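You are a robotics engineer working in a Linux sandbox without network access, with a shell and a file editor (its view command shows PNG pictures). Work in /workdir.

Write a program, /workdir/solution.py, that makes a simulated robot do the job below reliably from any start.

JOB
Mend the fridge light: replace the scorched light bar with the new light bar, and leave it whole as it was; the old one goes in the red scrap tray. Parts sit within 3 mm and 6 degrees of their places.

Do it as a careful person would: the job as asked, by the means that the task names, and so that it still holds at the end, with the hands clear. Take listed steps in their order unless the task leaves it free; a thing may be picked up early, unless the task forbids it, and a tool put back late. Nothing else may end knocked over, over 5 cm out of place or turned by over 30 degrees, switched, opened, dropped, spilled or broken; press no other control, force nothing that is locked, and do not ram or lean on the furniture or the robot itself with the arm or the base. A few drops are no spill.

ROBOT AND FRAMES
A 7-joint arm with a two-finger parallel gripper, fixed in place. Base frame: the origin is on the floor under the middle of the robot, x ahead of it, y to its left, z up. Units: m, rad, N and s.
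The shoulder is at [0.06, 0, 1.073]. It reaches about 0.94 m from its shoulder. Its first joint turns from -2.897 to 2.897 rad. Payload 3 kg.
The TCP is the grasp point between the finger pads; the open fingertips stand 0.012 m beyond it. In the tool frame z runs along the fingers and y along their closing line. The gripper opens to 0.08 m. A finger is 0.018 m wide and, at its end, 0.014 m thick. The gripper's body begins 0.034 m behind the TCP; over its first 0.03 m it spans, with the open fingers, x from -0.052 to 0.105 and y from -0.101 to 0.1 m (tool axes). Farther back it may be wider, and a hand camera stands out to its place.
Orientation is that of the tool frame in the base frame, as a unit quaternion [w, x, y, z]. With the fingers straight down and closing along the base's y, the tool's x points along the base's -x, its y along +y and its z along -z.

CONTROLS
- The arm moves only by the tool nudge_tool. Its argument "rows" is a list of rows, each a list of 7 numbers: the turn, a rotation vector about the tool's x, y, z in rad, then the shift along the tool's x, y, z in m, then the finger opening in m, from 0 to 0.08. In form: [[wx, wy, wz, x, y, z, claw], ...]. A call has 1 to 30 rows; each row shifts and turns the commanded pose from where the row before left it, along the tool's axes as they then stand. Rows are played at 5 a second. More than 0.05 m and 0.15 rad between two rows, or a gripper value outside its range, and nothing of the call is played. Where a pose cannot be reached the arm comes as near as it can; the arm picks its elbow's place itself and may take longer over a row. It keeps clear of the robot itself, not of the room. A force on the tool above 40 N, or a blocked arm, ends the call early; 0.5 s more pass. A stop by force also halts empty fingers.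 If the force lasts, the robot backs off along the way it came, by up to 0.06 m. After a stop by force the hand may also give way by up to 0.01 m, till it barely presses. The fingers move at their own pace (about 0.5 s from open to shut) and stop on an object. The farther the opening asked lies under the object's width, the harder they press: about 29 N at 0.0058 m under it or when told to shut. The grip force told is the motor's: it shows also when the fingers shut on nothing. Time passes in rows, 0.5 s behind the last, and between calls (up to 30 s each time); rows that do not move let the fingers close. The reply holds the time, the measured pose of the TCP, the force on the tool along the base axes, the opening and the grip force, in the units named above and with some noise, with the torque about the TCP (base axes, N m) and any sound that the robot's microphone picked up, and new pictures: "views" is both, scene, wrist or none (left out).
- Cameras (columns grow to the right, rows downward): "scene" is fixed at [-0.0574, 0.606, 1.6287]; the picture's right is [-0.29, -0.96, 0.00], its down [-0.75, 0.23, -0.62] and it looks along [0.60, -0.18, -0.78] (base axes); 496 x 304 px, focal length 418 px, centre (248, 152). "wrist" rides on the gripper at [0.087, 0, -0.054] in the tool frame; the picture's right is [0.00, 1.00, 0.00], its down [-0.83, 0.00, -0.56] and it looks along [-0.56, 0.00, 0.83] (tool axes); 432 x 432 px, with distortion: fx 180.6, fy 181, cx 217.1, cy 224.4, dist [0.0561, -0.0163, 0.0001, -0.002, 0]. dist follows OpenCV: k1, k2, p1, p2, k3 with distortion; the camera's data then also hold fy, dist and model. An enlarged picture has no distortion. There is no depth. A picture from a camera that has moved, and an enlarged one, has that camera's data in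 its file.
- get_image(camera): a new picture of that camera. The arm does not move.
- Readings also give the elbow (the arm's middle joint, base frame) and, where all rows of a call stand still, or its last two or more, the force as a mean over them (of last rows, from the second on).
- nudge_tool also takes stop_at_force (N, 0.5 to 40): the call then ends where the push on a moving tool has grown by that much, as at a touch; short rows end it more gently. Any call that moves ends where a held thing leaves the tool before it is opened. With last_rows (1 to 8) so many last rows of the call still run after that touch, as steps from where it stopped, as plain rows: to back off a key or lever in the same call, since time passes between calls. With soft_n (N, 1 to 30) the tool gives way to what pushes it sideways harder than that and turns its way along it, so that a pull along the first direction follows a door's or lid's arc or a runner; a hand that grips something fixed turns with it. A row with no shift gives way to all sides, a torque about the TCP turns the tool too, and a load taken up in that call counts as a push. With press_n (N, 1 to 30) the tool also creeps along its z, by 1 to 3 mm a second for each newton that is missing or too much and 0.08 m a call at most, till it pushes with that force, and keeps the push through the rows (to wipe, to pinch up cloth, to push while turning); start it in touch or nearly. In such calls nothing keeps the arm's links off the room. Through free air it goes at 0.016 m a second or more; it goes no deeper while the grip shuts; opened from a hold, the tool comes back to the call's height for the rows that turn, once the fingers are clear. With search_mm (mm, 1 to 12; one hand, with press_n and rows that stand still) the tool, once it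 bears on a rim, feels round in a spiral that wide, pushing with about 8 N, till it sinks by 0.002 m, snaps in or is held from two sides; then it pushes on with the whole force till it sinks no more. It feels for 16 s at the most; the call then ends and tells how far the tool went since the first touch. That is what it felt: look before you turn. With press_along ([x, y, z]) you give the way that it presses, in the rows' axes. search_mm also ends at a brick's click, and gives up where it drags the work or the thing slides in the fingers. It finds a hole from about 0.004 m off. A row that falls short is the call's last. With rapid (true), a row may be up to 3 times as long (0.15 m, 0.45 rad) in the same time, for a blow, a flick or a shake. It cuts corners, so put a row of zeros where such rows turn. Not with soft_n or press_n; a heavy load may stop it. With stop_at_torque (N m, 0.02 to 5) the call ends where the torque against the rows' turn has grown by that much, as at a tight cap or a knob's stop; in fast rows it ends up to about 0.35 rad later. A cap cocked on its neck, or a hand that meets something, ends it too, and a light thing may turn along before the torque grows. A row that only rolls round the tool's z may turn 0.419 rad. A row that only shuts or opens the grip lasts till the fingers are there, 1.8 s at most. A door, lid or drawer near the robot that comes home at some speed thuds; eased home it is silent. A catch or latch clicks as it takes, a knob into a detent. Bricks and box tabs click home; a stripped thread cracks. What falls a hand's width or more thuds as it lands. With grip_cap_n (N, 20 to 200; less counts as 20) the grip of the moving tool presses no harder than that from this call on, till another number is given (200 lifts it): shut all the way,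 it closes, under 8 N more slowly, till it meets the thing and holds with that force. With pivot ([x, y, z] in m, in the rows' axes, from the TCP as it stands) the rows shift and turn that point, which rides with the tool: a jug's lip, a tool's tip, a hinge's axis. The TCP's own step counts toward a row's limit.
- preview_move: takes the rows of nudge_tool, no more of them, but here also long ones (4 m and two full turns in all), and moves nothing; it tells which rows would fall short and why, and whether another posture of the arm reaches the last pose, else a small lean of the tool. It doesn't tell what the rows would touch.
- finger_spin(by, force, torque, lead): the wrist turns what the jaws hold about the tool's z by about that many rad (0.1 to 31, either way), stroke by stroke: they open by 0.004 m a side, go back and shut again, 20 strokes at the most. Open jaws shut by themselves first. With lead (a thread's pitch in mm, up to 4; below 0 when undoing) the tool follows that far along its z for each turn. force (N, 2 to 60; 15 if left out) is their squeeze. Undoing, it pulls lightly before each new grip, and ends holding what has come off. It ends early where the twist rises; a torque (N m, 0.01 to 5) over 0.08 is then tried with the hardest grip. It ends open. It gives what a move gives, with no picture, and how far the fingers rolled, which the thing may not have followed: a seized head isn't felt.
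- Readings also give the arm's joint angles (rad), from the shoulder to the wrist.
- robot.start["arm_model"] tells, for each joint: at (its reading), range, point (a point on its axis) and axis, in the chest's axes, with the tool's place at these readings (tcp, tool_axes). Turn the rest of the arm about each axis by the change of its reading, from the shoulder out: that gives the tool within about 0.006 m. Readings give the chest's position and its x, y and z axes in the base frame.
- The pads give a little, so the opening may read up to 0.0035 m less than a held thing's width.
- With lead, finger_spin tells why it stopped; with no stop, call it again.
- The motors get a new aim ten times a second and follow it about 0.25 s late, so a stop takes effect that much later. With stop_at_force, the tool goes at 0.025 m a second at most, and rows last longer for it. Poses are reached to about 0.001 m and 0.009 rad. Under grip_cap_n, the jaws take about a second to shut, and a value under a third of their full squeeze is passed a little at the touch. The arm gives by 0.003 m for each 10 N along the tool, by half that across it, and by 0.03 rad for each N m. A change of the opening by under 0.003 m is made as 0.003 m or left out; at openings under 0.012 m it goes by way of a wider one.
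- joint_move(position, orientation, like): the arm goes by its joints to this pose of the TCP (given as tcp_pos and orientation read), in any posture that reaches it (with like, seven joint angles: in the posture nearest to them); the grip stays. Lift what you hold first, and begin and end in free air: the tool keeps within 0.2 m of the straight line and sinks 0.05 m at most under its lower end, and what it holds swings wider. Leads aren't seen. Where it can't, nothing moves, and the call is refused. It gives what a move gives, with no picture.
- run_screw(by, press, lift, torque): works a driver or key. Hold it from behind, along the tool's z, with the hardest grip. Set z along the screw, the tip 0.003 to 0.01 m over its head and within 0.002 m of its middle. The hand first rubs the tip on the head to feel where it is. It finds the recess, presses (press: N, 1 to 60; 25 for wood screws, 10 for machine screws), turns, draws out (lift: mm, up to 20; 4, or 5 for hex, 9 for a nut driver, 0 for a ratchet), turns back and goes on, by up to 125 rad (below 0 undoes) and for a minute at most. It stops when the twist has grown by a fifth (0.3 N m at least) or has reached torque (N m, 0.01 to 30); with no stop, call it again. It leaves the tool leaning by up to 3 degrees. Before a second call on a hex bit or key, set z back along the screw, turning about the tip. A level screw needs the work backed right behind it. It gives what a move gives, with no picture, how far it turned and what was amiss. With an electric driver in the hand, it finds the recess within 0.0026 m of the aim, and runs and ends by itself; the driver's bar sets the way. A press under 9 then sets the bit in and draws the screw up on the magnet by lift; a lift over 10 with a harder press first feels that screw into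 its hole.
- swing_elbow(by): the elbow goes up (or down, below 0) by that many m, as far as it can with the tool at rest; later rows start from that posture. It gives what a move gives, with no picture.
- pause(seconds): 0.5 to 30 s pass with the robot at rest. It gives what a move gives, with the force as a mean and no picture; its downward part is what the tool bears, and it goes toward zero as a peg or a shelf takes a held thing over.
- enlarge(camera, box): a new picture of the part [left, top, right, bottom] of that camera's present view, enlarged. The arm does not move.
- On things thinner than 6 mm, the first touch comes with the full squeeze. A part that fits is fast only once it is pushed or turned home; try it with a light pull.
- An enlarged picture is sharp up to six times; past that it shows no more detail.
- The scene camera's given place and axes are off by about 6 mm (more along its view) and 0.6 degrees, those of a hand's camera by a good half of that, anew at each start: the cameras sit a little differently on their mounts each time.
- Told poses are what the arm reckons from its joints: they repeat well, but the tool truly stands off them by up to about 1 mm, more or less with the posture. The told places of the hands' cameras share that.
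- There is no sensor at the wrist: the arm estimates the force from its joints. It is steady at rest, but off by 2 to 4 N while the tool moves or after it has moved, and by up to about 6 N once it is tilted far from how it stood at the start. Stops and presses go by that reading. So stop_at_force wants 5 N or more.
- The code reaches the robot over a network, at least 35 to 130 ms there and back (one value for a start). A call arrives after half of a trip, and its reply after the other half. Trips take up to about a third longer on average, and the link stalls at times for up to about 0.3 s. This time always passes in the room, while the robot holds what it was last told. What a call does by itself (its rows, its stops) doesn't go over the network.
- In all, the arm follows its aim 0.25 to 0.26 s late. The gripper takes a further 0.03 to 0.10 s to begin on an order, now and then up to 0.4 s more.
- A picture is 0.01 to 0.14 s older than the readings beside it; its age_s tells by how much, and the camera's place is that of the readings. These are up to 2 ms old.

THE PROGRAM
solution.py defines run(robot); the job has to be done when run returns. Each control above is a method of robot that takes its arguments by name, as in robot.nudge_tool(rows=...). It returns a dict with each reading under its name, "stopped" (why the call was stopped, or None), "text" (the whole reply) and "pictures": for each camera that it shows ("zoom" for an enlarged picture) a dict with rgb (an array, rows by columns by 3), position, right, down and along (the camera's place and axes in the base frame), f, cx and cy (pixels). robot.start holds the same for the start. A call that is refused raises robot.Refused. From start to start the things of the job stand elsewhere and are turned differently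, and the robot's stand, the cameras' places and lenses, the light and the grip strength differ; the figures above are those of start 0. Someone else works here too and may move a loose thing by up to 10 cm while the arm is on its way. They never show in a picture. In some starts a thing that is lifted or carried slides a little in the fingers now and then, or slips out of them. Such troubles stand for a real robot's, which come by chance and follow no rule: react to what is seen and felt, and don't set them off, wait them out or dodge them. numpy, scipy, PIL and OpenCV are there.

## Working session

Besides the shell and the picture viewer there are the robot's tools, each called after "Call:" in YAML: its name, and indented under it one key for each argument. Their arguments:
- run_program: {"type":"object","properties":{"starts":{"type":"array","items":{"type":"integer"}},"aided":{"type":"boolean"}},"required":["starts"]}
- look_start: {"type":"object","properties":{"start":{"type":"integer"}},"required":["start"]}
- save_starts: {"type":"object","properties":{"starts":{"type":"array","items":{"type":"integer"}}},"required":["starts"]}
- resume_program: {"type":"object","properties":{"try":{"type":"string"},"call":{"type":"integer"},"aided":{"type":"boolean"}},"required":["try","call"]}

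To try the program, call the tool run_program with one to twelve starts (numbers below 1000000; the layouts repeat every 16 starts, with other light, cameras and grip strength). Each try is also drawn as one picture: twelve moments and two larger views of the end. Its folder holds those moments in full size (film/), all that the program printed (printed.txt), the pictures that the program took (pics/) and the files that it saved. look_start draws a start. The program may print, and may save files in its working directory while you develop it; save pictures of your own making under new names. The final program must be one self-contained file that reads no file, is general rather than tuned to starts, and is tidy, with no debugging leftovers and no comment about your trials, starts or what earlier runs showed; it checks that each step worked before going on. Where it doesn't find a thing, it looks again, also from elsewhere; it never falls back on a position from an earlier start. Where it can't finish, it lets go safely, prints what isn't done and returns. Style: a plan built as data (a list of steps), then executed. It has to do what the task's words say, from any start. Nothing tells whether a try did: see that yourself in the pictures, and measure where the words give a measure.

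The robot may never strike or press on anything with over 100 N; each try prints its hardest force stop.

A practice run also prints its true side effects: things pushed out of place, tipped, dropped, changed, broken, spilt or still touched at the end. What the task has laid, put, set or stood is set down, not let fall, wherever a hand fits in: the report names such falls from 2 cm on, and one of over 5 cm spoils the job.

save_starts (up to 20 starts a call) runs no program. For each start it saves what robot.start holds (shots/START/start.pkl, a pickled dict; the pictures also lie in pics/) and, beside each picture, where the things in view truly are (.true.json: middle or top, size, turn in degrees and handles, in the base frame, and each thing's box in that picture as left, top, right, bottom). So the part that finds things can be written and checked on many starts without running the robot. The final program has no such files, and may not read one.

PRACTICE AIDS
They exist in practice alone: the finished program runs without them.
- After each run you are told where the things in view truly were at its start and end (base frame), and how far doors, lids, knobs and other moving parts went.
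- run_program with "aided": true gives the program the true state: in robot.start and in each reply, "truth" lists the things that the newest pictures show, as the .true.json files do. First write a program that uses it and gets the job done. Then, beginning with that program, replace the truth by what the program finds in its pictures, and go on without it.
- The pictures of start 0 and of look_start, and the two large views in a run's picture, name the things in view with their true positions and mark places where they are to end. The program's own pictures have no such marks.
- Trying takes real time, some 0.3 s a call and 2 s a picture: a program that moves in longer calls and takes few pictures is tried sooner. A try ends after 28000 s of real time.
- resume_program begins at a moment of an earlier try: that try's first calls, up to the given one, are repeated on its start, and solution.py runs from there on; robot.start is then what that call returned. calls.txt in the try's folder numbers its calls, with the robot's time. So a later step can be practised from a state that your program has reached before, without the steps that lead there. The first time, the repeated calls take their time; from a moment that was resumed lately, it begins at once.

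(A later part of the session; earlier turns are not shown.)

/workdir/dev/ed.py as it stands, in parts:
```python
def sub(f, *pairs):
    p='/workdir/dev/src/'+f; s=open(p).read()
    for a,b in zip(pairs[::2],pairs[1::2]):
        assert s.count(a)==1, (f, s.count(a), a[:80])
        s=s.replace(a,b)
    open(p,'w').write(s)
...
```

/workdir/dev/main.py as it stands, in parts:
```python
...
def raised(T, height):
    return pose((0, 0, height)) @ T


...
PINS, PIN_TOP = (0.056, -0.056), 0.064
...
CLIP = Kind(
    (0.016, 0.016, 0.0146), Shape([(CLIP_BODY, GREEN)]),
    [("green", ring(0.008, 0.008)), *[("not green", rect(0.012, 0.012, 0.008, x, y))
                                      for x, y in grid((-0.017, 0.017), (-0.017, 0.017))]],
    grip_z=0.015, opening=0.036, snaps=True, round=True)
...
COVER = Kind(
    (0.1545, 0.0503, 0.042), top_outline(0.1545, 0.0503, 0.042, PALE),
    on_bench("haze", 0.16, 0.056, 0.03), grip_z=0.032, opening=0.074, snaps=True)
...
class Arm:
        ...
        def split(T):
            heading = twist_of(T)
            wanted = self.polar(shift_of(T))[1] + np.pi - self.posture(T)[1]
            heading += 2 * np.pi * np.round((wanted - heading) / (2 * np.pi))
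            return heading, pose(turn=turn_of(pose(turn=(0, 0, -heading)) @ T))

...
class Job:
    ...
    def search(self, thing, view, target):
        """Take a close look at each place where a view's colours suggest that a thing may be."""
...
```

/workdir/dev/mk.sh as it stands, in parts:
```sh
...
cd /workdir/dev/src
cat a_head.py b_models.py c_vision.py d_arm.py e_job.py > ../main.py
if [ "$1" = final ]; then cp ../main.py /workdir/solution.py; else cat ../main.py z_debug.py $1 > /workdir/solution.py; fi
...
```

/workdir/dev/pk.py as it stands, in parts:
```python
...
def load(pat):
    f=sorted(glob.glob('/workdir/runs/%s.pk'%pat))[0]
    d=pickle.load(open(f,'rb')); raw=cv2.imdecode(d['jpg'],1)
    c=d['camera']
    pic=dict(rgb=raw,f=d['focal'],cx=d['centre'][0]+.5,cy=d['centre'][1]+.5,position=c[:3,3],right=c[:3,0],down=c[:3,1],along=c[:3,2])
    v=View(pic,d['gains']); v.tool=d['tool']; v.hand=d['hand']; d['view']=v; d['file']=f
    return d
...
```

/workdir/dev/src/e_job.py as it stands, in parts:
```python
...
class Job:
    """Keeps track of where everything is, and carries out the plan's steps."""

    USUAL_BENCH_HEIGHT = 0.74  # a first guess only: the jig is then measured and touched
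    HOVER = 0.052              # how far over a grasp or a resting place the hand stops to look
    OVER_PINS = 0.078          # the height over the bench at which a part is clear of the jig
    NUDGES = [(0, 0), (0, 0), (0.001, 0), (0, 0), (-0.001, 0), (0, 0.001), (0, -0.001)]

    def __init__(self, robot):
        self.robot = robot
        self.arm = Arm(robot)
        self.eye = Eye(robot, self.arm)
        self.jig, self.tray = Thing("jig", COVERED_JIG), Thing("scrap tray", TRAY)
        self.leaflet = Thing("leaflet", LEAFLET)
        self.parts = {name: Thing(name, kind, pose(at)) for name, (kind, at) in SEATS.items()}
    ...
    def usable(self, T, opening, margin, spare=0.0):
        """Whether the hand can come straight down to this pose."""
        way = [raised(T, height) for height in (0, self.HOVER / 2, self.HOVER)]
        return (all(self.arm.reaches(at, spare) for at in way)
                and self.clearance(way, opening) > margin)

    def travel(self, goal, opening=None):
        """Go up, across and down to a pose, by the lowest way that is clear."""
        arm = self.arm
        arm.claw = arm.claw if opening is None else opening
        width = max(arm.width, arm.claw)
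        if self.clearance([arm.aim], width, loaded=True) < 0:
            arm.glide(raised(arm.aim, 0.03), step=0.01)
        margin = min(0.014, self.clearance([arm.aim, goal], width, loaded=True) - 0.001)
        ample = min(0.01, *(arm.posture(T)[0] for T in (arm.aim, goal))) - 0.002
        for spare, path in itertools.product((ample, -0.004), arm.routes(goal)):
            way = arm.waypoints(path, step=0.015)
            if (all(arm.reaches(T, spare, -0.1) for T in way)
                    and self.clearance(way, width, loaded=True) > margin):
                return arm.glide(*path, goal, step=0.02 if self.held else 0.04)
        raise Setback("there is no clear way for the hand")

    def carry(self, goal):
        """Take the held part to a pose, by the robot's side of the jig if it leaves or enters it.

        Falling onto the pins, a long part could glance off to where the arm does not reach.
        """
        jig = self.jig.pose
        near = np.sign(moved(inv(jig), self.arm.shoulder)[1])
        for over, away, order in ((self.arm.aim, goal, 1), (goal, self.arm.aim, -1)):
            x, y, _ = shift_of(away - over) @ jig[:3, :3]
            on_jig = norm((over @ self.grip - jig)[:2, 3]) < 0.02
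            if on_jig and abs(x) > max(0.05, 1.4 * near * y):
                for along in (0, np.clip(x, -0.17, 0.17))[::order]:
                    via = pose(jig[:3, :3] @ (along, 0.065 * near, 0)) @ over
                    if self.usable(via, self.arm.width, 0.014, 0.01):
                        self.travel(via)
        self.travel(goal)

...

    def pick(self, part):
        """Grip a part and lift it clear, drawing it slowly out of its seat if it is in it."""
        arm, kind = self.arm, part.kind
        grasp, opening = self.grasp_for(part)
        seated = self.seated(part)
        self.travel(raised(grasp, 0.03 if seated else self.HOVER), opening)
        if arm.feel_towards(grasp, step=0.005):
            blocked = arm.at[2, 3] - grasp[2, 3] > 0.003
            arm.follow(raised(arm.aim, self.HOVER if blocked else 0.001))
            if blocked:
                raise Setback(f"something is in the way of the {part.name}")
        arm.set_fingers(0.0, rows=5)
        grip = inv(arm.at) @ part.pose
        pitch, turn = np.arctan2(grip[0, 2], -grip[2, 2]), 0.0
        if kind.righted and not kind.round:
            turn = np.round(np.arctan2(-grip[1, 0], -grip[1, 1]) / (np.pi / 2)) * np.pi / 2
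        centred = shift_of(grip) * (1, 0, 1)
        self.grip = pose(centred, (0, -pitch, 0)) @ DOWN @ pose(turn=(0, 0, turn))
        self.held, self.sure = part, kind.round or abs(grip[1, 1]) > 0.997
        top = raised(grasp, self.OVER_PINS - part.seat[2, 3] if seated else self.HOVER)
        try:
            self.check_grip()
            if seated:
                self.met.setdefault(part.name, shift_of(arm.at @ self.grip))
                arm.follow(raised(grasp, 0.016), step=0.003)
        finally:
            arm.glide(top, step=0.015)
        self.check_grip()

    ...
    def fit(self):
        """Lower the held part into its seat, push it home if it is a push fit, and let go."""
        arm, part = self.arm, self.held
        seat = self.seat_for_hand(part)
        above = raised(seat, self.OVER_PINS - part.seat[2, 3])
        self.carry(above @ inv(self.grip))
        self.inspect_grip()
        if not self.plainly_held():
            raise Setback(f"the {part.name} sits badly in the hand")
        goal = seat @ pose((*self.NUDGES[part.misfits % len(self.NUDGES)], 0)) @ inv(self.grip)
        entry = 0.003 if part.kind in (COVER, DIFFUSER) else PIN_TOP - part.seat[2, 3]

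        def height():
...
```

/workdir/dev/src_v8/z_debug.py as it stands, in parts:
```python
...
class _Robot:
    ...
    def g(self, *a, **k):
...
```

```bash
cd /workdir; cat > dev/slides.py <<'EOF'
import re,glob,sys,numpy as np
n=0;out=[]
for r in sorted(glob.glob('/workdir/runs/%s'%sys.argv[1])):
    try: L=open(r+'/log.txt').read().split('\n')
    except: continue
    last=None;name=None;mode=None;g0=0;plain=True
    for l in L:
        if l.startswith('pick '): name=l[5:].split(' (')[0]; mode='pick'; g0=0
        if l.startswith('inspect_grip'): mode='insp'
        if l.startswith('!!'): last=None
        if re.search(r'w[1-9][\d.]+/0 g[0-9] ',l): g0=1
        m=re.match(r'   grip (.*) \| (.*)',l)
        if m:
            v=np.array([float(x) for x in (m.group(1)+' '+m.group(2)).split()])
            if mode=='insp' and last is not None:
                n+=1; d=v-last
                if abs(d[2])>3 or abs(d[0])>4 or abs(d[4])>50 or abs(d[3])>25: out.append((r.split('/')[-1],name,last[[0,2,4]],d[[0,2,3,4,5]].round(1),g0))
            last=v
print(n,len(out))
for o in out: print(*o)
EOF
python3 dev/slides.py "0[3-5][0-9]*" | grep -v "^052" | cut -c1-120 | tail -70
```

```text
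1638 30
037_start104 cover [-46.2  31.7  -4. ] [  9.2   0.9 -12.    2.    2. ] 0
037_start107 cover [-2.3 63.8 -2. ] [ 3.2 -7.3  0.  80.   0. ] 0
037_start111 cover [ 0.1 31.3  2. ] [ 0.4  0.6 89.   1.   1. ] 0
040_start122 diffuser [ 0.  17.2 -3. ] [ 0.8  3.3  0.  -2.   0. ] 0
040_start123 reflector [-0.6 14.5  2. ] [-0.5  6.6  3.  -6.  -4. ] 0
041_start105 diffuser [-0.3 16.8 -2. ] [-0.6  3.3  0.  -8.   0. ] 0
041_start127 cover [-0.2 31.6 -2. ] [ 0.3 -0.1 81.  -6.   2. ] 0
042_start134 new bar [-0.1 17.8 -3. ] [ 0.7  0.1 73.  -7.  -4. ] 0
042_start136 diffuser [-0.2 17.1  1. ] [ 0.2  3.3  0.  -4.  -0. ] 0
042_start136 diffuser [-0.  17.2  4. ] [ 4.4  3.4  0.  -3.   0. ] 0
042_start153 reflector [-0.1 14.7 -2. ] [ 0.1  3.7  0.  -2.   0. ] 0
045_start158 reflector [-0.2 14.7  0. ] [ 0.4  4.3  0.  -1.   0. ] 0
045_start161 cover [-0.5 31.9 -6. ] [  -1.1   12.7   -8.  -108.     4. ] 0
045_start163 first clip [ 0. 15. -3.] [-0.6 -0.9  0.  59.   0. ] 0
045_start163 diffuser [-5.4 17.7 -2. ] [ -1.    3.1 -19.  -73.   -8. ] 0
046_start161 new bar [49.9 16.6  0. ] [ 0.8 -0.2  0.  56.  -0. ] 0
046_start174 second clip [-0.3 18.4 -4. ] [ 1.8  0.7 -0.  75.   0. ] 0
047_start179 new bar [ 0.  16.8  1. ] [-0.1  5.4 -0.  -3.  -0. ] 0
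048_start177 scorched bar [ 0.3 21.6 97. ] [  -4.4    0.  -120.    -2.     1. ] 0
048_start193 scorched bar [ -49.8   20.3 -599. ] [ -4.3  -0.9 -20.    0.   33. ] 0
048_start201 diffuser [-0.5 16.7  2. ] [ -1.    6.8  -2.  -20.   -1. ] 0
048_start201 reflector [-0.5 15.2  0. ] [-0.2  4.5  6.   1.  -1. ] 1
049_start177 scorched bar [  48.5   19.6 -400. ] [  6.9   0.7  -2.  -35.   -1. ] 0
049_start191 new bar [12.3 16.7 -2. ] [ 0.7  1.   0.  51.   0. ] 0
050_start199 cover [ 0.9 32.5 -1. ] [-0.6 -0.8 27.  -1.  -5. ] 0
051_start1106 cover [ 0.1 32.1 -4. ] [ -1.   11.4 -80.   14.   -1. ] 1
051_start1106 diffuser [ 22.8  19.2 196. ] [ -1.2  -2.5 -67.  235.   17. ] 0
053_start1116 scorched bar [-0.1 16.7  0. ] [ 0.1  3.1 -0.  -6.   0. ] 0
```

```bash
cd /workdir; PYTHONPATH=dev python3 - <<'EOF'
from ed import *
sub('e_job.py',
'''    OVER_PINS = 0.078          # the height over the bench at which a part is clear of the jig
''', '''    HEADROOM = 0.014           # how much room is left round the hand and its load on the way
''',
'''margin = min(0.014, self.clearance''', '''margin = min(self.HEADROOM, self.clearance''',
'''self.usable(via, self.arm.width, 0.014, 0.01)''', '''self.usable(via, self.arm.width, self.HEADROOM, 0.01)''',
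'''self.OVER_PINS - part.seat[2, 3] if seated''', '''self.lift_for(part) if seated''',
'''raised(seat, self.OVER_PINS - part.seat[2, 3])''', '''raised(seat, self.lift_for(part))''',
'''    def pick(self, part):''', '''    def lift_for(self, part):
        """How far over its seat a part is clear of the pins and, if it is the cover, the clips."""
        top = self.parts["first clip"].seat[2, 3] + CLIP.size[2] if part.kind is COVER else PIN_TOP
        return top + self.HEADROOM - part.seat[2, 3]

    def pick(self, part):''')
EOF
dev/mk.sh; awk 'length>100{print FILENAME": "FNR": "length}' dev/src/[a-e]_*.py
```

```text
1629 dev/main.py
```

Call:
run_program:
  starts: [1124,1125,1126,1127,1128,1129,1130,1131,1132,1133,1134,1135]

```text
start 1124: the program ran to its end; ended at 364 s after 229 calls; force stops 0; side effects: none; picture: runs/054_start1124/film.png
truly, at the start (base frame, m): new light bar middle [0.63, 0.587, 0.746], turned -90.0 degrees; reflector middle [0.272, 0.697, 0.792], turned -45.0 degrees; diffuser middle [0.272, 0.697, 0.802], turned -45.0 degrees; push clip middle [0.232, 0.736, 0.804], turned -45.0 degrees; push clip middle [0.312, 0.657, 0.804], turned -45.0 degrees; light cover middle [0.272, 0.697, 0.795], turned -45.0 degrees; scorched light bar middle [0.272, 0.697, 0.78], turned -45.0 degrees; red scrap tray top [0.43, 0.522, 0.744], turned 100.0 degrees; scrap tray middle [0.43, 0.522, 0.752], turned 100.0 degrees
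truly, at the end (base frame, m): new light bar middle [0.273, 0.697, 0.78], turned -45.0 degrees; reflector middle [0.272, 0.697, 0.792], turned -45.0 degrees; diffuser middle [0.273, 0.697, 0.802], turned -45.0 degrees; push clip middle [0.232, 0.736, 0.804], turned -46.0 degrees; push clip middle [0.312, 0.657, 0.804], turned -46.0 degrees; light cover middle [0.272, 0.697, 0.795], turned -45.0 degrees; scorched light bar middle [0.43, 0.522, 0.75], turned -80.0 degrees; red scrap tray top [0.43, 0.523, 0.744], turned 100.0 degrees; scrap tray middle [0.43, 0.523, 0.752], turned 100.0 degrees
The light is mended and the scorched bar is in the scrap tray.
calls 229 pics 53 ['the new bar does not lie right']

start 1125: the program ran to its end; ended at 350 s after 221 calls; force stops 0; side effects: none; picture: runs/054_start1125/film.png
truly, at the start (base frame, m): new light bar middle [0.424, 0.517, 0.746], turned -80.0 degrees; reflector middle [0.272, 0.626, 0.792], turned -45.0 degrees; diffuser middle [0.272, 0.626, 0.802], turned -45.0 degrees; push clip middle [0.233, 0.665, 0.804], turned -45.0 degrees; push clip middle [0.312, 0.586, 0.804], turned -45.0 degrees; light cover middle [0.272, 0.626, 0.795], turned -45.0 degrees; scorched light bar middle [0.272, 0.626, 0.78], turned -45.0 degrees; red scrap tray top [0.296, 0.381, 0.744], turned -48.0 degrees; scrap tray middle [0.296, 0.381, 0.752], turned -48.0 degrees
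truly, at the end (base frame, m): new light bar middle [0.272, 0.626, 0.78], turned -45.0 degrees; reflector middle [0.272, 0.626, 0.792], turned -45.0 degrees; diffuser middle [0.272, 0.626, 0.802], turned -45.0 degrees; push clip middle [0.233, 0.665, 0.804], turned -47.0 degrees; push clip middle [0.312, 0.586, 0.804], turned -45.0 degrees; light cover middle [0.272, 0.626, 0.795], turned -45.0 degrees; scorched light bar middle [0.296, 0.381, 0.75], turned -48.0 degrees; red scrap tray top [0.296, 0.381, 0.744], turned -48.0 degrees; scrap tray middle [0.296, 0.381, 0.752], turned -48.0 degrees
The light is mended and the scorched bar is in the scrap tray.
calls 221 pics 50

start 1126: the program ran to its end; ended at 380 s after 242 calls; force stops 0; side effects: none; picture: runs/054_start1126/film.png
truly, at the start (base frame, m): new light bar middle [0.557, 0.639, 0.746], turned 151.0 degrees; reflector middle [0.201, 0.697, 0.792], turned -45.0 degrees; diffuser middle [0.201, 0.697, 0.802], turned -45.0 degrees; push clip middle [0.162, 0.736, 0.804], turned -45.0 degrees; push clip middle [0.241, 0.657, 0.804], turned -45.0 degrees; light cover middle [0.201, 0.697, 0.795], turned -45.0 degrees; scorched light bar middle [0.201, 0.697, 0.78], turned -45.0 degrees; red scrap tray top [0.423, 0.481, 0.744], turned 20.0 degrees
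truly, at the end (base frame, m): new light bar middle [0.201, 0.697, 0.78], turned 135.0 degrees; reflector middle [0.201, 0.697, 0.792], turned -45.0 degrees; diffuser middle [0.201, 0.697, 0.802], turned -45.0 degrees; push clip middle [0.162, 0.736, 0.804], turned -45.0 degrees; push clip middle [0.241, 0.657, 0.804], turned -46.0 degrees; light cover middle [0.201, 0.697, 0.795], turned -45.0 degrees; scorched light bar middle [0.423, 0.481, 0.75], turned 20.0 degrees; red scrap tray top [0.423, 0.481, 0.744], turned 20.0 degrees; scrap tray middle [0.423, 0.481, 0.752], turned 20.0 degrees
The light is mended and the scorched bar is in the scrap tray.
calls 242 pics 54 ['the arm was stopped on its way', 'the scorched bar is not in the hand', 'the new bar does not lie right']

start 1127: the program ran to its end; ended at 350 s after 223 calls; force stops 0; side effects: none; picture: runs/054_start1127/film.png
truly, at the start (base frame, m): new light bar middle [0.442, 0.546, 0.746], turned -31.0 degrees; reflector middle [0.131, 0.626, 0.792], turned -45.0 degrees; diffuser middle [0.131, 0.626, 0.802], turned -45.0 degrees; push clip middle [0.091, 0.665, 0.804], turned -45.0 degrees; push clip middle [0.17, 0.586, 0.804], turned -45.0 degrees; light cover middle [0.131, 0.626, 0.795], turned -45.0 degrees; scorched light bar middle [0.131, 0.626, 0.78], turned -45.0 degrees; red scrap tray top [0.276, 0.409, 0.744], turned -30.0 degrees
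truly, at the end (base frame, m): new light bar middle [0.131, 0.627, 0.78], turned -45.0 degrees; reflector middle [0.131, 0.627, 0.792], turned -45.0 degrees; diffuser middle [0.131, 0.626, 0.802], turned -45.0 degrees; push clip middle [0.091, 0.665, 0.804], turned -44.0 degrees; push clip middle [0.17, 0.586, 0.804], turned -45.0 degrees; light cover middle [0.131, 0.626, 0.795], turned -45.0 degrees; scorched light bar middle [0.276, 0.409, 0.75], turned -30.0 degrees; red scrap tray top [0.276, 0.409, 0.744], turned -30.0 degrees; scrap tray middle [0.276, 0.409, 0.752], turned -30.0 degrees
The light is mended and the scorched bar is in the scrap tray.
calls 223 pics 50

start 1128: the program ran to its end; ended at 15 s after 12 calls; force stops 0; side effects: none; picture: runs/054_start1128/film.png
truly, at the start (base frame, m): new light bar middle [0.43, 0.579, 0.746], turned 43.0 degrees; reflector middle [0.131, 0.626, 0.792], turned -45.0 degrees; diffuser middle [0.131, 0.626, 0.802], turned -45.0 degrees; push clip middle [0.091, 0.665, 0.804], turned -45.0 degrees; push clip middle [0.17, 0.586, 0.804], turned -45.0 degrees; light cover middle [0.131, 0.626, 0.795], turned -45.0 degrees; scorched light bar middle [0.131, 0.626, 0.78], turned -45.0 degrees; red scrap tray top [0.27, 0.483, 0.744], turned -147.0 degrees
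truly, at the end (base frame, m): new light bar middle [0.43, 0.579, 0.746], turned 43.0 degrees; reflector middle [0.131, 0.626, 0.792], turned -45.0 degrees; diffuser middle [0.131, 0.626, 0.802], turned -45.0 degrees; push clip middle [0.091, 0.665, 0.804], turned -45.0 degrees; push clip middle [0.17, 0.586, 0.804], turned -45.0 degrees; light cover middle [0.131, 0.626, 0.795], turned -45.0 degrees; scorched light bar middle [0.131, 0.626, 0.78], turned -45.0 degrees; red scrap tray top [0.27, 0.483, 0.744], turned -147.0 degrees
Stopped: could not find the jig.
Not done: find the light and measure its place; see where the bench is bare; find the tray and the new bar; take the cover off; take the diffuser out; pull the first clip; pull the second clip; lift the reflector off; lay the scorched bar in the scrap tray; set the new bar on the pins; put the reflector back; push the second clip home; push the first clip home; put the diffuser back; snap the cover on; see that the light is whole.
calls 12 pics 0 ['could not find the jig']

start 1129: the program ran to its end; ended at 378 s after 228 calls; force stops 0; side effects: none; picture: runs/054_start1129/film.png
truly, at the start (base frame, m): new light bar middle [0.307, 0.55, 0.746], turned -134.0 degrees; reflector middle [0.308, 0.732, 0.792], turned -45.0 degrees; diffuser middle [0.308, 0.732, 0.802], turned -45.0 degrees; push clip middle [0.268, 0.771, 0.804], turned -45.0 degrees; push clip middle [0.347, 0.692, 0.804], turned -45.0 degrees; light cover middle [0.308, 0.732, 0.795], turned -45.0 degrees; scorched light bar middle [0.308, 0.732, 0.78], turned -45.0 degrees; red scrap tray top [0.543, 0.554, 0.744], turned 119.0 degrees; scrap tray middle [0.543, 0.554, 0.752], turned 119.0 degrees
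truly, at the end (base frame, m): new light bar middle [0.308, 0.732, 0.78], turned -45.0 degrees; reflector middle [0.308, 0.731, 0.792], turned -45.0 degrees; diffuser middle [0.308, 0.731, 0.802], turned -45.0 degrees; push clip middle [0.268, 0.771, 0.804], turned -45.0 degrees; push clip middle [0.347, 0.692, 0.804], turned -44.0 degrees; light cover middle [0.308, 0.732, 0.795], turned -45.0 degrees; scorched light bar middle [0.544, 0.553, 0.75], turned -61.0 degrees; red scrap tray top [0.543, 0.554, 0.744], turned 119.0 degrees
The light is mended and the scorched bar is in the scrap tray.
calls 228 pics 57

start 1130: the program ran to its end; ended at 364 s after 218 calls; force stops 0; side effects: none; picture: runs/054_start1130/film.png
truly, at the start (base frame, m): new light bar middle [0.503, 0.672, 0.746], turned -156.0 degrees; reflector middle [0.308, 0.732, 0.792], turned -45.0 degrees; diffuser middle [0.308, 0.732, 0.802], turned -45.0 degrees; push clip middle [0.268, 0.771, 0.804], turned -45.0 degrees; push clip middle [0.347, 0.692, 0.804], turned -45.0 degrees; light cover middle [0.308, 0.732, 0.795], turned -45.0 degrees; red scrap tray top [0.594, 0.498, 0.744], turned 40.0 degrees; scrap tray middle [0.594, 0.498, 0.752], turned 40.0 degrees
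truly, at the end (base frame, m): new light bar middle [0.307, 0.732, 0.78], turned 134.0 degrees; reflector middle [0.308, 0.733, 0.792], turned -45.0 degrees; diffuser middle [0.307, 0.733, 0.802], turned -45.0 degrees; push clip middle [0.268, 0.771, 0.804], turned -48.0 degrees; push clip middle [0.347, 0.692, 0.804], turned -44.0 degrees; light cover middle [0.308, 0.732, 0.795], turned -45.0 degrees; scorched light bar middle [0.593, 0.498, 0.75], turned 41.0 degrees; red scrap tray top [0.594, 0.498, 0.744], turned 40.0 degrees
The light is mended and the scorched bar is in the scrap tray.
calls 218 pics 50

start 1131: the program ran to its end; ended at 380 s after 223 calls; force stops 0; side effects: none; picture: runs/054_start1131/film.png
truly, at the start (base frame, m): new light bar middle [0.717, 0.165, 0.746], turned -167.0 degrees; reflector middle [0.485, 0.5, 0.792], turned -90.0 degrees; diffuser middle [0.485, 0.5, 0.802], turned -90.0 degrees; push clip middle [0.485, 0.556, 0.804], turned -90.0 degrees; push clip middle [0.485, 0.444, 0.804], turned -90.0 degrees; light cover middle [0.485, 0.5, 0.795], turned -90.0 degrees; red scrap tray top [0.364, 0.325, 0.744], turned -75.0 degrees
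truly, at the end (base frame, m): new light bar middle [0.486, 0.5, 0.78], turned -90.0 degrees; reflector middle [0.485, 0.5, 0.792], turned -90.0 degrees; diffuser middle [0.485, 0.499, 0.802], turned -90.0 degrees; push clip middle [0.485, 0.556, 0.804], turned -91.0 degrees; push clip middle [0.485, 0.444, 0.804], turned -90.0 degrees; light cover middle [0.485, 0.5, 0.795], turned -90.0 degrees; scorched light bar middle [0.365, 0.325, 0.75], turned -76.0 degrees; red scrap tray top [0.364, 0.325, 0.744], turned -75.0 degrees; scrap tray middle [0.364, 0.325, 0.752], turned -75.0 degrees; leaflet middle [0.727, 0.506, 0.873], turned -91.0 degrees
The light is mended and the scorched bar is in the scrap tray.
calls 223 pics 50

start 1132: the program ran to its end; ended at 360 s after 220 calls; force stops 1, the hardest at 40 N; side effects: none; picture: runs/054_start1132/film.png
truly, at the start (base frame, m): new light bar middle [0.441, 0.698, 0.746], turned -21.0 degrees; reflector middle [0.237, 0.732, 0.792], turned -45.0 degrees; diffuser middle [0.237, 0.732, 0.802], turned -45.0 degrees; push clip middle [0.197, 0.771, 0.804], turned -45.0 degrees; push clip middle [0.276, 0.692, 0.804], turned -45.0 degrees; light cover middle [0.237, 0.732, 0.795], turned -45.0 degrees; scorched light bar middle [0.237, 0.732, 0.78], turned -45.0 degrees; red scrap tray top [0.546, 0.554, 0.744], turned -123.0 degrees
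truly, at the end (base frame, m): new light bar middle [0.238, 0.732, 0.78], turned -45.0 degrees; reflector middle [0.237, 0.732, 0.792], turned -45.0 degrees; diffuser middle [0.238, 0.732, 0.802], turned -45.0 degrees; push clip middle [0.197, 0.771, 0.804], turned -43.0 degrees; push clip middle [0.276, 0.692, 0.804], turned -45.0 degrees; light cover middle [0.237, 0.732, 0.795], turned -45.0 degrees; scorched light bar middle [0.547, 0.554, 0.75], turned -123.0 degrees; red scrap tray top [0.546, 0.554, 0.744], turned -123.0 degrees
The light is mended and the scorched bar is in the scrap tray.
calls 220 pics 50

start 1133: the program ran to its end; ended at 391 s after 240 calls; force stops 1, the hardest at 40 N; side effects: none; picture: runs/054_start1133/film.png
truly, at the start (base frame, m): new light bar middle [0.508, 0.642, 0.746], turned -168.0 degrees; reflector middle [0.201, 0.697, 0.792], turned -45.0 degrees; diffuser middle [0.201, 0.697, 0.802], turned -45.0 degrees; push clip middle [0.162, 0.736, 0.804], turned -45.0 degrees; push clip middle [0.241, 0.657, 0.804], turned -45.0 degrees; light cover middle [0.201, 0.697, 0.795], turned -45.0 degrees; red scrap tray top [0.338, 0.412, 0.744], turned -11.0 degrees; scrap tray middle [0.338, 0.412, 0.752], turned -11.0 degrees
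truly, at the end (base frame, m): new light bar middle [0.201, 0.697, 0.78], turned 135.0 degrees; reflector middle [0.202, 0.697, 0.792], turned -45.0 degrees; diffuser middle [0.201, 0.697, 0.802], turned -45.0 degrees; push clip middle [0.162, 0.736, 0.804], turned -48.0 degrees; push clip middle [0.241, 0.657, 0.804], turned -45.0 degrees; light cover middle [0.201, 0.697, 0.795], turned -45.0 degrees; scorched light bar middle [0.339, 0.412, 0.75], turned -12.0 degrees; scrap tray middle [0.338, 0.412, 0.752], turned -11.0 degrees
The light is mended and the scorched bar is in the scrap tray.
calls 240 pics 56 ['the diffuser does not lie right']

start 1134: the program ran to its end; ended at 345 s after 219 calls; force stops 0; side effects: none; picture: runs/054_start1134/film.png
truly, at the start (base frame, m): new light bar middle [0.497, 0.573, 0.746], turned -5.0 degrees; reflector middle [0.308, 0.661, 0.792], turned -45.0 degrees; diffuser middle [0.308, 0.661, 0.802], turned -45.0 degrees; push clip middle [0.268, 0.701, 0.804], turned -45.0 degrees; push clip middle [0.347, 0.622, 0.804], turned -45.0 degrees; light cover middle [0.308, 0.661, 0.795], turned -45.0 degrees; scorched light bar middle [0.308, 0.661, 0.78], turned -45.0 degrees; red scrap tray top [0.424, 0.384, 0.744], turned -84.0 degrees
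truly, at the end (base frame, m): new light bar middle [0.308, 0.662, 0.78], turned -45.0 degrees; reflector middle [0.308, 0.661, 0.792], turned -45.0 degrees; diffuser middle [0.308, 0.661, 0.802], turned -45.0 degrees; push clip middle [0.268, 0.701, 0.804], turned -46.0 degrees; push clip middle [0.347, 0.622, 0.804], turned -45.0 degrees; light cover middle [0.308, 0.661, 0.795], turned -45.0 degrees; scorched light bar middle [0.425, 0.385, 0.75], turned -84.0 degrees; red scrap tray top [0.424, 0.385, 0.744], turned -84.0 degrees; scrap tray middle [0.424, 0.385, 0.752], turned -84.0 degrees
The light is mended and the scorched bar is in the scrap tray.
calls 219 pics 50

start 1135: the program ran to its end; ended at 393 s after 230 calls; force stops 0; side effects: none; picture: runs/054_start1135/film.png
truly, at the start (base frame, m): new light bar middle [0.592, 0.335, 0.746], turned 106.0 degrees; reflector middle [0.485, 0.4, 0.792], turned -90.0 degrees; diffuser middle [0.485, 0.4, 0.802], turned -90.0 degrees; push clip middle [0.485, 0.456, 0.804], turned -90.0 degrees; push clip middle [0.485, 0.344, 0.804], turned -90.0 degrees; light cover middle [0.485, 0.4, 0.795], turned -90.0 degrees; scorched light bar middle [0.485, 0.4, 0.78], turned -90.0 degrees; red scrap tray top [0.649, 0.105, 0.744], turned 16.0 degrees; scrap tray middle [0.649, 0.105, 0.752], turned 16.0 degrees
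truly, at the end (base frame, m): new light bar middle [0.485, 0.399, 0.78], turned 90.0 degrees; reflector middle [0.485, 0.4, 0.792], turned -90.0 degrees; diffuser middle [0.485, 0.401, 0.802], turned -90.0 degrees; push clip middle [0.485, 0.456, 0.804], turned -90.0 degrees; push clip middle [0.485, 0.344, 0.804], turned -90.0 degrees; light cover middle [0.485, 0.4, 0.795], turned -90.0 degrees; scorched light bar middle [0.651, 0.106, 0.75], turned -164.0 degrees; red scrap tray top [0.649, 0.105, 0.744], turned 16.0 degrees
The light is mended and the scorched bar is in the scrap tray.
calls 230 pics 56
```

```bash
cd /workdir; cut -c1-330 runs/054_start1128/log.txt; cat runs/054_start1128/calls.txt | head -20
```

```text
hunt (cpu 0.1)
  #1 t2.5 n15  at -52.3 381.4 1111.8 | 65 3 -2922  err 190.5 -284.1 54.7 | 114 -167 -836  F [-1.1, -1.1, 0.7] w80.0/80 g0 q7 0.72,1.90,0.97  ["out of reach, approached as far as the arm can: row 3 (row 3: the arm would meet the robot's body; short by 0.03 m and 0.07 rad)"]
  #2 t3.4 n0 {'by': 0.2} at -52.5 381.4 1112.0 | 68 3 -2924  err 0.2 -0.0 0.2 | 0 2 -2  F [-1.0, -1.1, 0.8] w80.0/-1 g0 q7 0.72,1.89,0.97  ['out of reach, approached as far as the arm can: row 1']
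  #3 t4.3 n15  at -52.5 381.4 1112.0 | 68 3 -2924  err 214.9 -206.6 121.8 | 148 -158 -1086  F [-1.0, -1.1, 0.8] w80.0/80 g0 q7 0.72,1.89,0.97  ["out of reach, approached as far as the arm can: row 1 (row 1: the arm would meet the robot's body; short by 0.031 m and 0.105 rad)"]
  #4 t5.2 n0 {'by': 0.2} at -52.5 381.4 1112.0 | 68 3 -2924  err 0.0 0.0 0.0 | -0 -0 0  F [-1.0, -1.1, 0.8] w80.0/-1 g0 q7 0.72,1.89,0.97  ['out of reach, approached as far as the arm can: row 1']
  #5 t6.1 n18  at -52.5 381.4 1112.0 | 68 3 -2924  err 352.1 -344.2 152.5 | 82 -170 -590  F [-1.0, -1.0, 0.7] w80.0/80 g0 q7 0.72,1.89,0.97  ["out of reach, approached as far as the arm can: row 1 (row 1: the arm would meet the robot's body; short by 0.039 m and 0.052 rad)"]
  #6 t7.0 n0 {'by': 0.2} at -52.5 381.4 1112.0 | 68 3 -2924  err 0.0 0.0 0.0 | -0 -0 0  F [-1.0, -1.0, 0.7] w80.0/-1 g0 q7 0.72,1.89,0.97  ['out of reach, approached as far as the arm can: row 1']
  #7 t7.9 n13  at -52.5 381.4 1112.0 | 68 3 -2924  err 129.4 -284.2 72.0 | 115 -165 -838  F [-1.1, -1.1, 0.7] w80.0/80 g0 q7 0.72,1.89,0.97  ["out of reach, approached as far as the arm can: row 1 (row 1: the arm would meet the robot's body; short by 0.04 m and 0.105 rad)"]
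  #8 t8.8 n0 {'by': 0.2} at -52.5 381.4 1112.0 | 68 3 -2924  err 0.0 0.0 0.0 | -0 -0 0  F [-1.0, -1.0, 0.8] w80.0/-1 g0 q7 0.72,1.89,0.97  ['out of reach, approached as far as the arm can: row 1']
  #9 t12.1 n18  at -40.7 427.4 1120.2 | 152 92 -2084  err 36.3 -18.0 8.3 | 127 -69 -697  F [-0.6, -0.9, 0.7] w80.0/80 g0 q7 -0.20,2.01,0.92  ["out of reach, approached as far as the arm can: row 11 (row 11: the arm would meet the robot's body; short by 0.006 m and 0.105 rad)"]
  #10 t13.0 n0 {'by': 0.2} at -40.7 427.4 1120.2 | 152 92 -2087  err 0.0 0.0 0.0 | 0 -0 -3  F [-0.6, -0.9, 0.7] w80.0/-1 g0 q7 -0.20,2.01,0.92  ['out of reach, approached as far as the arm can: row 1']
  #11 t13.9 n18  at -40.7 427.4 1120.2 | 152 92 -2087  err 409.0 -435.3 91.7 | -128 -71 677  F [-0.6, -0.9, 0.7] w80.0/80 g0 q7 -0.20,2.01,0.92  ["out of reach, approached as far as the arm can: row 1 (row 1: the arm would meet the robot's body; short by 0.038 m and 0.035 rad)"]
  #12 t14.8 n0 {'by': 0.2} at -40.7 427.4 1120.2 | 152 92 -2087  err -0.0 0.0 0.0 | 0 0 -0  F [-0.6, -0.9, 0.7] w80.0/-1 g0 q7 -0.20,2.01,0.92  ['out of reach, approached as far as the arm can: row 1']
!! Stuck could not find the jig
withdraw (cpu 0.5)
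1 2.5 s nudge_tool
2 3.4 s swing_elbow
3 4.3 s nudge_tool
4 5.2 s swing_elbow
5 6.1 s nudge_tool
6 7.0 s swing_elbow
7 7.9 s nudge_tool
8 8.8 s swing_elbow
9 12.1 s nudge_tool
10 13.0 s swing_elbow
11 13.9 s nudge_tool
12 14.8 s swing_elbow
```

View /workdir/runs/054_start1128/film.png

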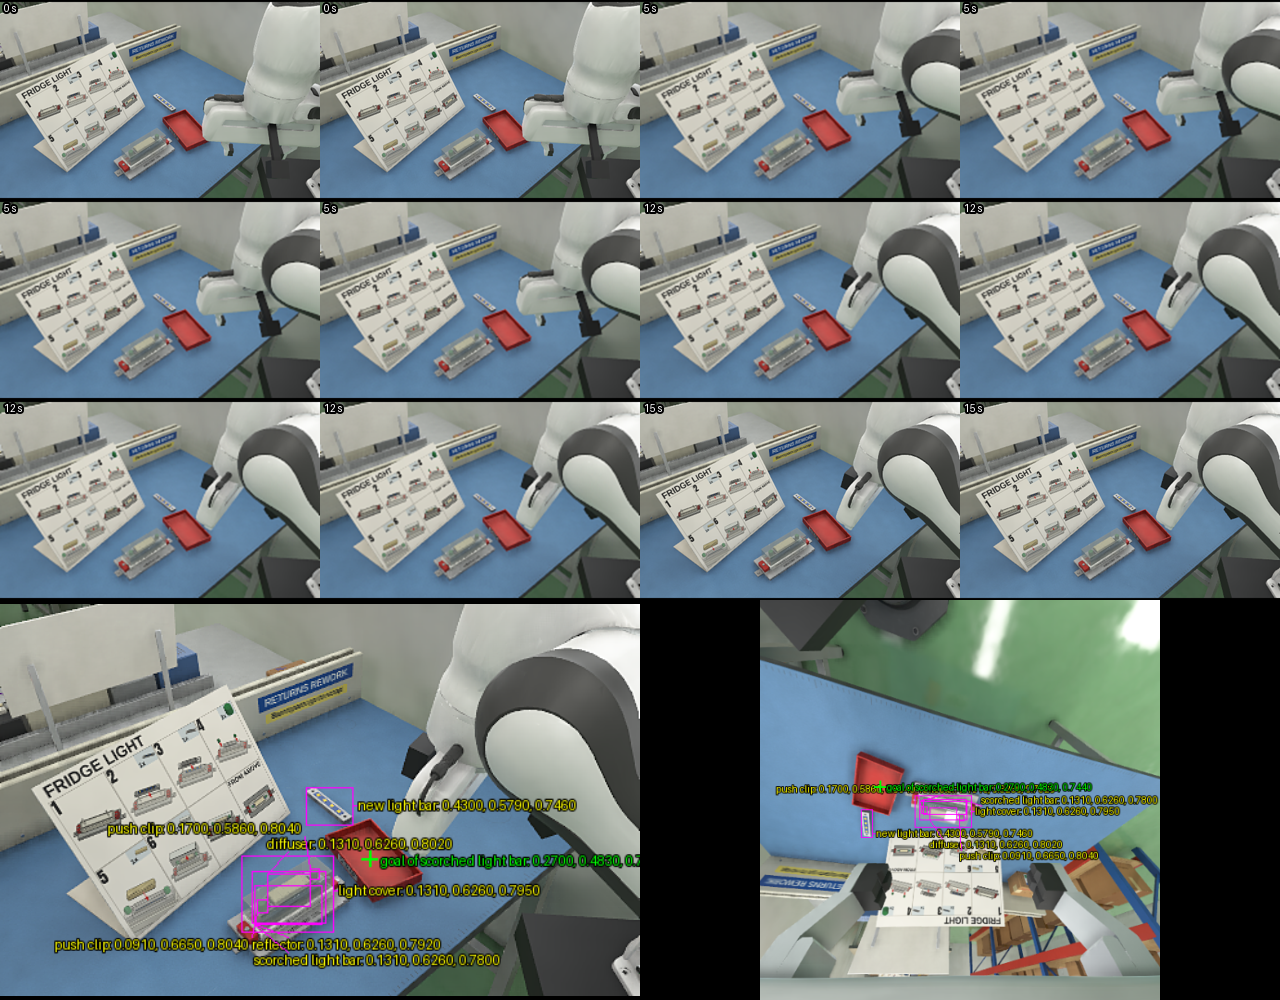

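Call:
save_starts:
  starts: [1128]

```text
shots/1128: start.pkl, pics/000_scene.true.json, pics/000_wrist.true.json
```

```bash
cd /workdir; ls shots | tr '\n' ' '; cat > dev/t23.py <<'EOF'
import pickle,glob,numpy as np
np.set_printoptions(precision=2,suppress=True,linewidth=200)
for f in sorted(glob.glob('/workdir/shots/*/start.pkl'),key=lambda f:(int(f.split('/')[-2])%16,int(f.split('/')[-2]))):
    s=pickle.load(open(f,'rb')); n=int(f.split('/')[-2])
    print(n%16,n,'tcp',np.array(s['tcp_pos']),'cam',np.array(s['pictures']['scene']['position']),'q',np.array(s['joint angles']),'elb',np.array(s['elbow']), np.array(s['chest position'])[2:])
EOF
python3 dev/t23.py; grep -l "meet the robot" runs/*/log.txt | tr '\n' ' '
```

```text
0 1 10 11 1128 12 13 14 15 2 3 4 5 6 7 8 9 0 0 tcp [0.43 0.08 1.07] cam [-0.06  0.61  1.63] q [ 0.21 -0.52  0.01  2.6   0.01  1.06  0.22] elb [-0.02 -0.02  1.39] [1.07]
1 1 tcp [0.24 0.32 1.03] cam [ 0.25 -0.2   1.06] q [ 1.06 -0.51  0.02  2.69  0.01  0.96  1.07] elb [ 0.02 -0.07  1.39] [1.07]
2 2 tcp [0.39 0.34 1.1 ] cam [-0.37  0.8   1.49] q [ 0.76 -0.24  0.03  2.25  0.01  1.13  0.79] elb [0.06 0.01 1.4 ] [1.07]
3 3 tcp [0.43 0.23 1.09] cam [0.09 0.77 1.32] q [ 0.53 -0.36  0.02  2.41  0.01  1.09  0.54] elb [ 0.03 -0.02  1.4 ] [1.07]
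4 4 tcp [0.43 0.23 1.09] cam [-0.28  0.42  1.46] q [ 0.55 -0.36  0.01  2.4   0.01  1.11  0.56] elb [ 0.03 -0.02  1.4 ] [1.07]
5 5 tcp [0.26 0.34 1.03] cam [-0.11  0.62  1.71] q [ 1.03 -0.42  0.02  2.61  0.01  0.95  1.05] elb [ 0.03 -0.04  1.39] [1.07]
6 6 tcp [0.19 0.5  1.09] cam [-0.27  0.58  1.53] q [ 1.3  -0.11  0.02  2.16  0.    1.1   1.32] elb [0.07 0.05 1.4 ] [1.07]
7 7 tcp [0.35 0.44 1.09] cam [-0.45  0.72  1.56] q [ 0.99 -0.08  0.01  2.12  0.    1.1   0.99] elb [0.09 0.05 1.39] [1.07]
8 8 tcp [0.42 0.3  1.05] cam [-0.47  0.58  1.35] q [ 0.7  -0.21  0.    2.36  0.    0.99  0.7 ] elb [0.07 0.01 1.4 ] [1.07]
8 1128 tcp [-0.14  0.37  1.11] cam [-0.49  0.51  1.5 ] q [ 0.95 -0.74  0.92  2.35  0.58  1.34  1.57] elb [-0.1  -0.1   1.34] [1.07]
9 9 tcp [0.41 0.25 1.06] cam [-0.25  0.82  1.63] q [ 0.61 -0.34  0.    2.47  0.    1.01  0.61] elb [ 0.04 -0.01  1.4 ] [1.07]
10 10 tcp [0.29 0.42 1.05] cam [-0.34  0.62  1.43] q [ 1.06 -0.2   0.01  2.35  0.    1.    1.07] elb [0.07 0.01 1.4 ] [1.07]
11 11 tcp [0.53 0.05 1.01] cam [0.06 0.95 1.41] q [ 0.11 -0.15  0.    2.41  0.    0.89  0.11] elb [0.09 0.   1.4 ] [1.07]
12 12 tcp [0.23 0.31 1.  ] cam [-0.18  0.81  1.56] q [ 1.06 -0.53  0.01  2.78  0.    0.89  1.06] elb [ 0.02 -0.08  1.39] [1.07]
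13 13 tcp [0.44 0.23 1.02] cam [-0.35  0.76  1.62] q [ 0.54 -0.23  0.01  2.46  0.01  0.92  0.54] elb [0.07 0.   1.4 ] [1.07]
14 14 tcp [0.44 0.23 1.08] cam [-0.2   0.69  1.58] q [ 0.37 -0.31  0.17  2.38  0.06  1.07  0.5 ] elb [0.04 0.01 1.4 ] [1.07]
15 15 tcp [0.45 0.33 1.01] cam [0.09 0.92 1.41] q [ 0.69 -0.04  0.    2.27  0.    0.91  0.69] elb [0.11 0.05 1.39] [1.07]
runs/012_start18/log.txt runs/025_start15/log.txt runs/026_start12/log.txt runs/036_start108/log.txt runs/054_start1128/log.txt 
```

Call:
save_starts:
  starts: [3000,3001,3002,3003,3004,3005,3006,3007,3008,3009,3010,3011,3012,3013,3014,3015,3016,3017,3018,3019]

```text
shots/3000: start.pkl, pics/000_scene.true.json, pics/000_wrist.true.json
shots/3001: start.pkl, pics/000_scene.true.json, pics/000_wrist.true.json
shots/3002: start.pkl, pics/000_scene.true.json, pics/000_wrist.true.json
shots/3003: start.pkl, pics/000_scene.true.json, pics/000_wrist.true.json
shots/3004: start.pkl, pics/000_scene.true.json, pics/000_wrist.true.json
shots/3005: start.pkl, pics/000_scene.true.json, pics/000_wrist.true.json
shots/3006: start.pkl, pics/000_scene.true.json, pics/000_wrist.true.json
shots/3007: start.pkl, pics/000_scene.true.json, pics/000_wrist.true.json
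shots/3008: start.pkl, pics/000_scene.true.json, pics/000_wrist.true.json
shots/3009: start.pkl, pics/000_scene.true.json, pics/000_wrist.true.json
shots/3010: start.pkl, pics/000_scene.true.json, pics/000_wrist.true.json
shots/3011: start.pkl, pics/000_scene.true.json, pics/000_wrist.true.json
shots/3012: start.pkl, pics/000_scene.true.json, pics/000_wrist.true.json
shots/3013: start.pkl, pics/000_scene.true.json, pics/000_wrist.true.json
shots/3014: start.pkl, pics/000_scene.true.json, pics/000_wrist.true.json
shots/3015: start.pkl, pics/000_scene.true.json, pics/000_wrist.true.json
shots/3016: start.pkl, pics/000_scene.true.json, pics/000_wrist.true.json
shots/3017: start.pkl, pics/000_scene.true.json, pics/000_wrist.true.json
shots/3018: start.pkl, pics/000_scene.true.json, pics/000_wrist.true.json
shots/3019: start.pkl, pics/000_scene.true.json, pics/000_wrist.true.json
```

Call:
save_starts:
  starts: [3020,3021,3022,3023,3024,3025,3026,3027,3028,3029,3030,3031,3032,3033,3034,3035,3036,3037,3038,3039]

```text
shots/3020: start.pkl, pics/000_scene.true.json, pics/000_wrist.true.json
shots/3021: start.pkl, pics/000_scene.true.json, pics/000_wrist.true.json
shots/3022: start.pkl, pics/000_scene.true.json, pics/000_wrist.true.json
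shots/3023: start.pkl, pics/000_scene.true.json, pics/000_wrist.true.json
shots/3024: start.pkl, pics/000_scene.true.json, pics/000_wrist.true.json
shots/3025: start.pkl, pics/000_scene.true.json, pics/000_wrist.true.json
shots/3026: start.pkl, pics/000_scene.true.json, pics/000_wrist.true.json
shots/3027: start.pkl, pics/000_scene.true.json, pics/000_wrist.true.json
shots/3028: start.pkl, pics/000_scene.true.json, pics/000_wrist.true.json
shots/3029: start.pkl, pics/000_scene.true.json, pics/000_wrist.true.json
shots/3030: start.pkl, pics/000_scene.true.json, pics/000_wrist.true.json
shots/3031: start.pkl, pics/000_scene.true.json, pics/000_wrist.true.json
shots/3032: start.pkl, pics/000_scene.true.json, pics/000_wrist.true.json
shots/3033: start.pkl, pics/000_scene.true.json, pics/000_wrist.true.json
shots/3034: start.pkl, pics/000_scene.true.json, pics/000_wrist.true.json
shots/3035: start.pkl, pics/000_scene.true.json, pics/000_wrist.true.json
shots/3036: start.pkl, pics/000_scene.true.json, pics/000_wrist.true.json
shots/3037: start.pkl, pics/000_scene.true.json, pics/000_wrist.true.json
shots/3038: start.pkl, pics/000_scene.true.json, pics/000_wrist.true.json
shots/3039: start.pkl, pics/000_scene.true.json, pics/000_wrist.true.json
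```

Call:
save_starts:
  starts: [3048,3064,3080,3096,3112,3128,3144,3160,3047,3063,3079,3095,3111,3127,3046,3062,3078,3094,3110,1112]

```text
shots/3048: start.pkl, pics/000_scene.true.json, pics/000_wrist.true.json
shots/3064: start.pkl, pics/000_scene.true.json, pics/000_wrist.true.json
shots/3080: start.pkl, pics/000_scene.true.json, pics/000_wrist.true.json
shots/3096: start.pkl, pics/000_scene.true.json, pics/000_wrist.true.json
shots/3112: start.pkl, pics/000_scene.true.json, pics/000_wrist.true.json
shots/3128: start.pkl, pics/000_scene.true.json, pics/000_wrist.true.json
shots/3144: start.pkl, pics/000_scene.true.json, pics/000_wrist.true.json
shots/3160: start.pkl, pics/000_scene.true.json, pics/000_wrist.true.json
shots/3047: start.pkl, pics/000_scene.true.json, pics/000_wrist.true.json
shots/3063: start.pkl, pics/000_scene.true.json, pics/000_wrist.true.json
shots/3079: start.pkl, pics/000_scene.true.json, pics/000_wrist.true.json
shots/3095: start.pkl, pics/000_scene.true.json, pics/000_wrist.true.json
shots/3111: start.pkl, pics/000_scene.true.json, pics/000_wrist.true.json
shots/3127: start.pkl, pics/000_scene.true.json, pics/000_wrist.true.json
shots/3046: start.pkl, pics/000_scene.true.json, pics/000_wrist.true.json
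shots/3062: start.pkl, pics/000_scene.true.json, pics/000_wrist.true.json
shots/3078: start.pkl, pics/000_scene.true.json, pics/000_wrist.true.json
shots/3094: start.pkl, pics/000_scene.true.json, pics/000_wrist.true.json
shots/3110: start.pkl, pics/000_scene.true.json, pics/000_wrist.true.json
shots/1112: start.pkl, pics/000_scene.true.json, pics/000_wrist.true.json
```

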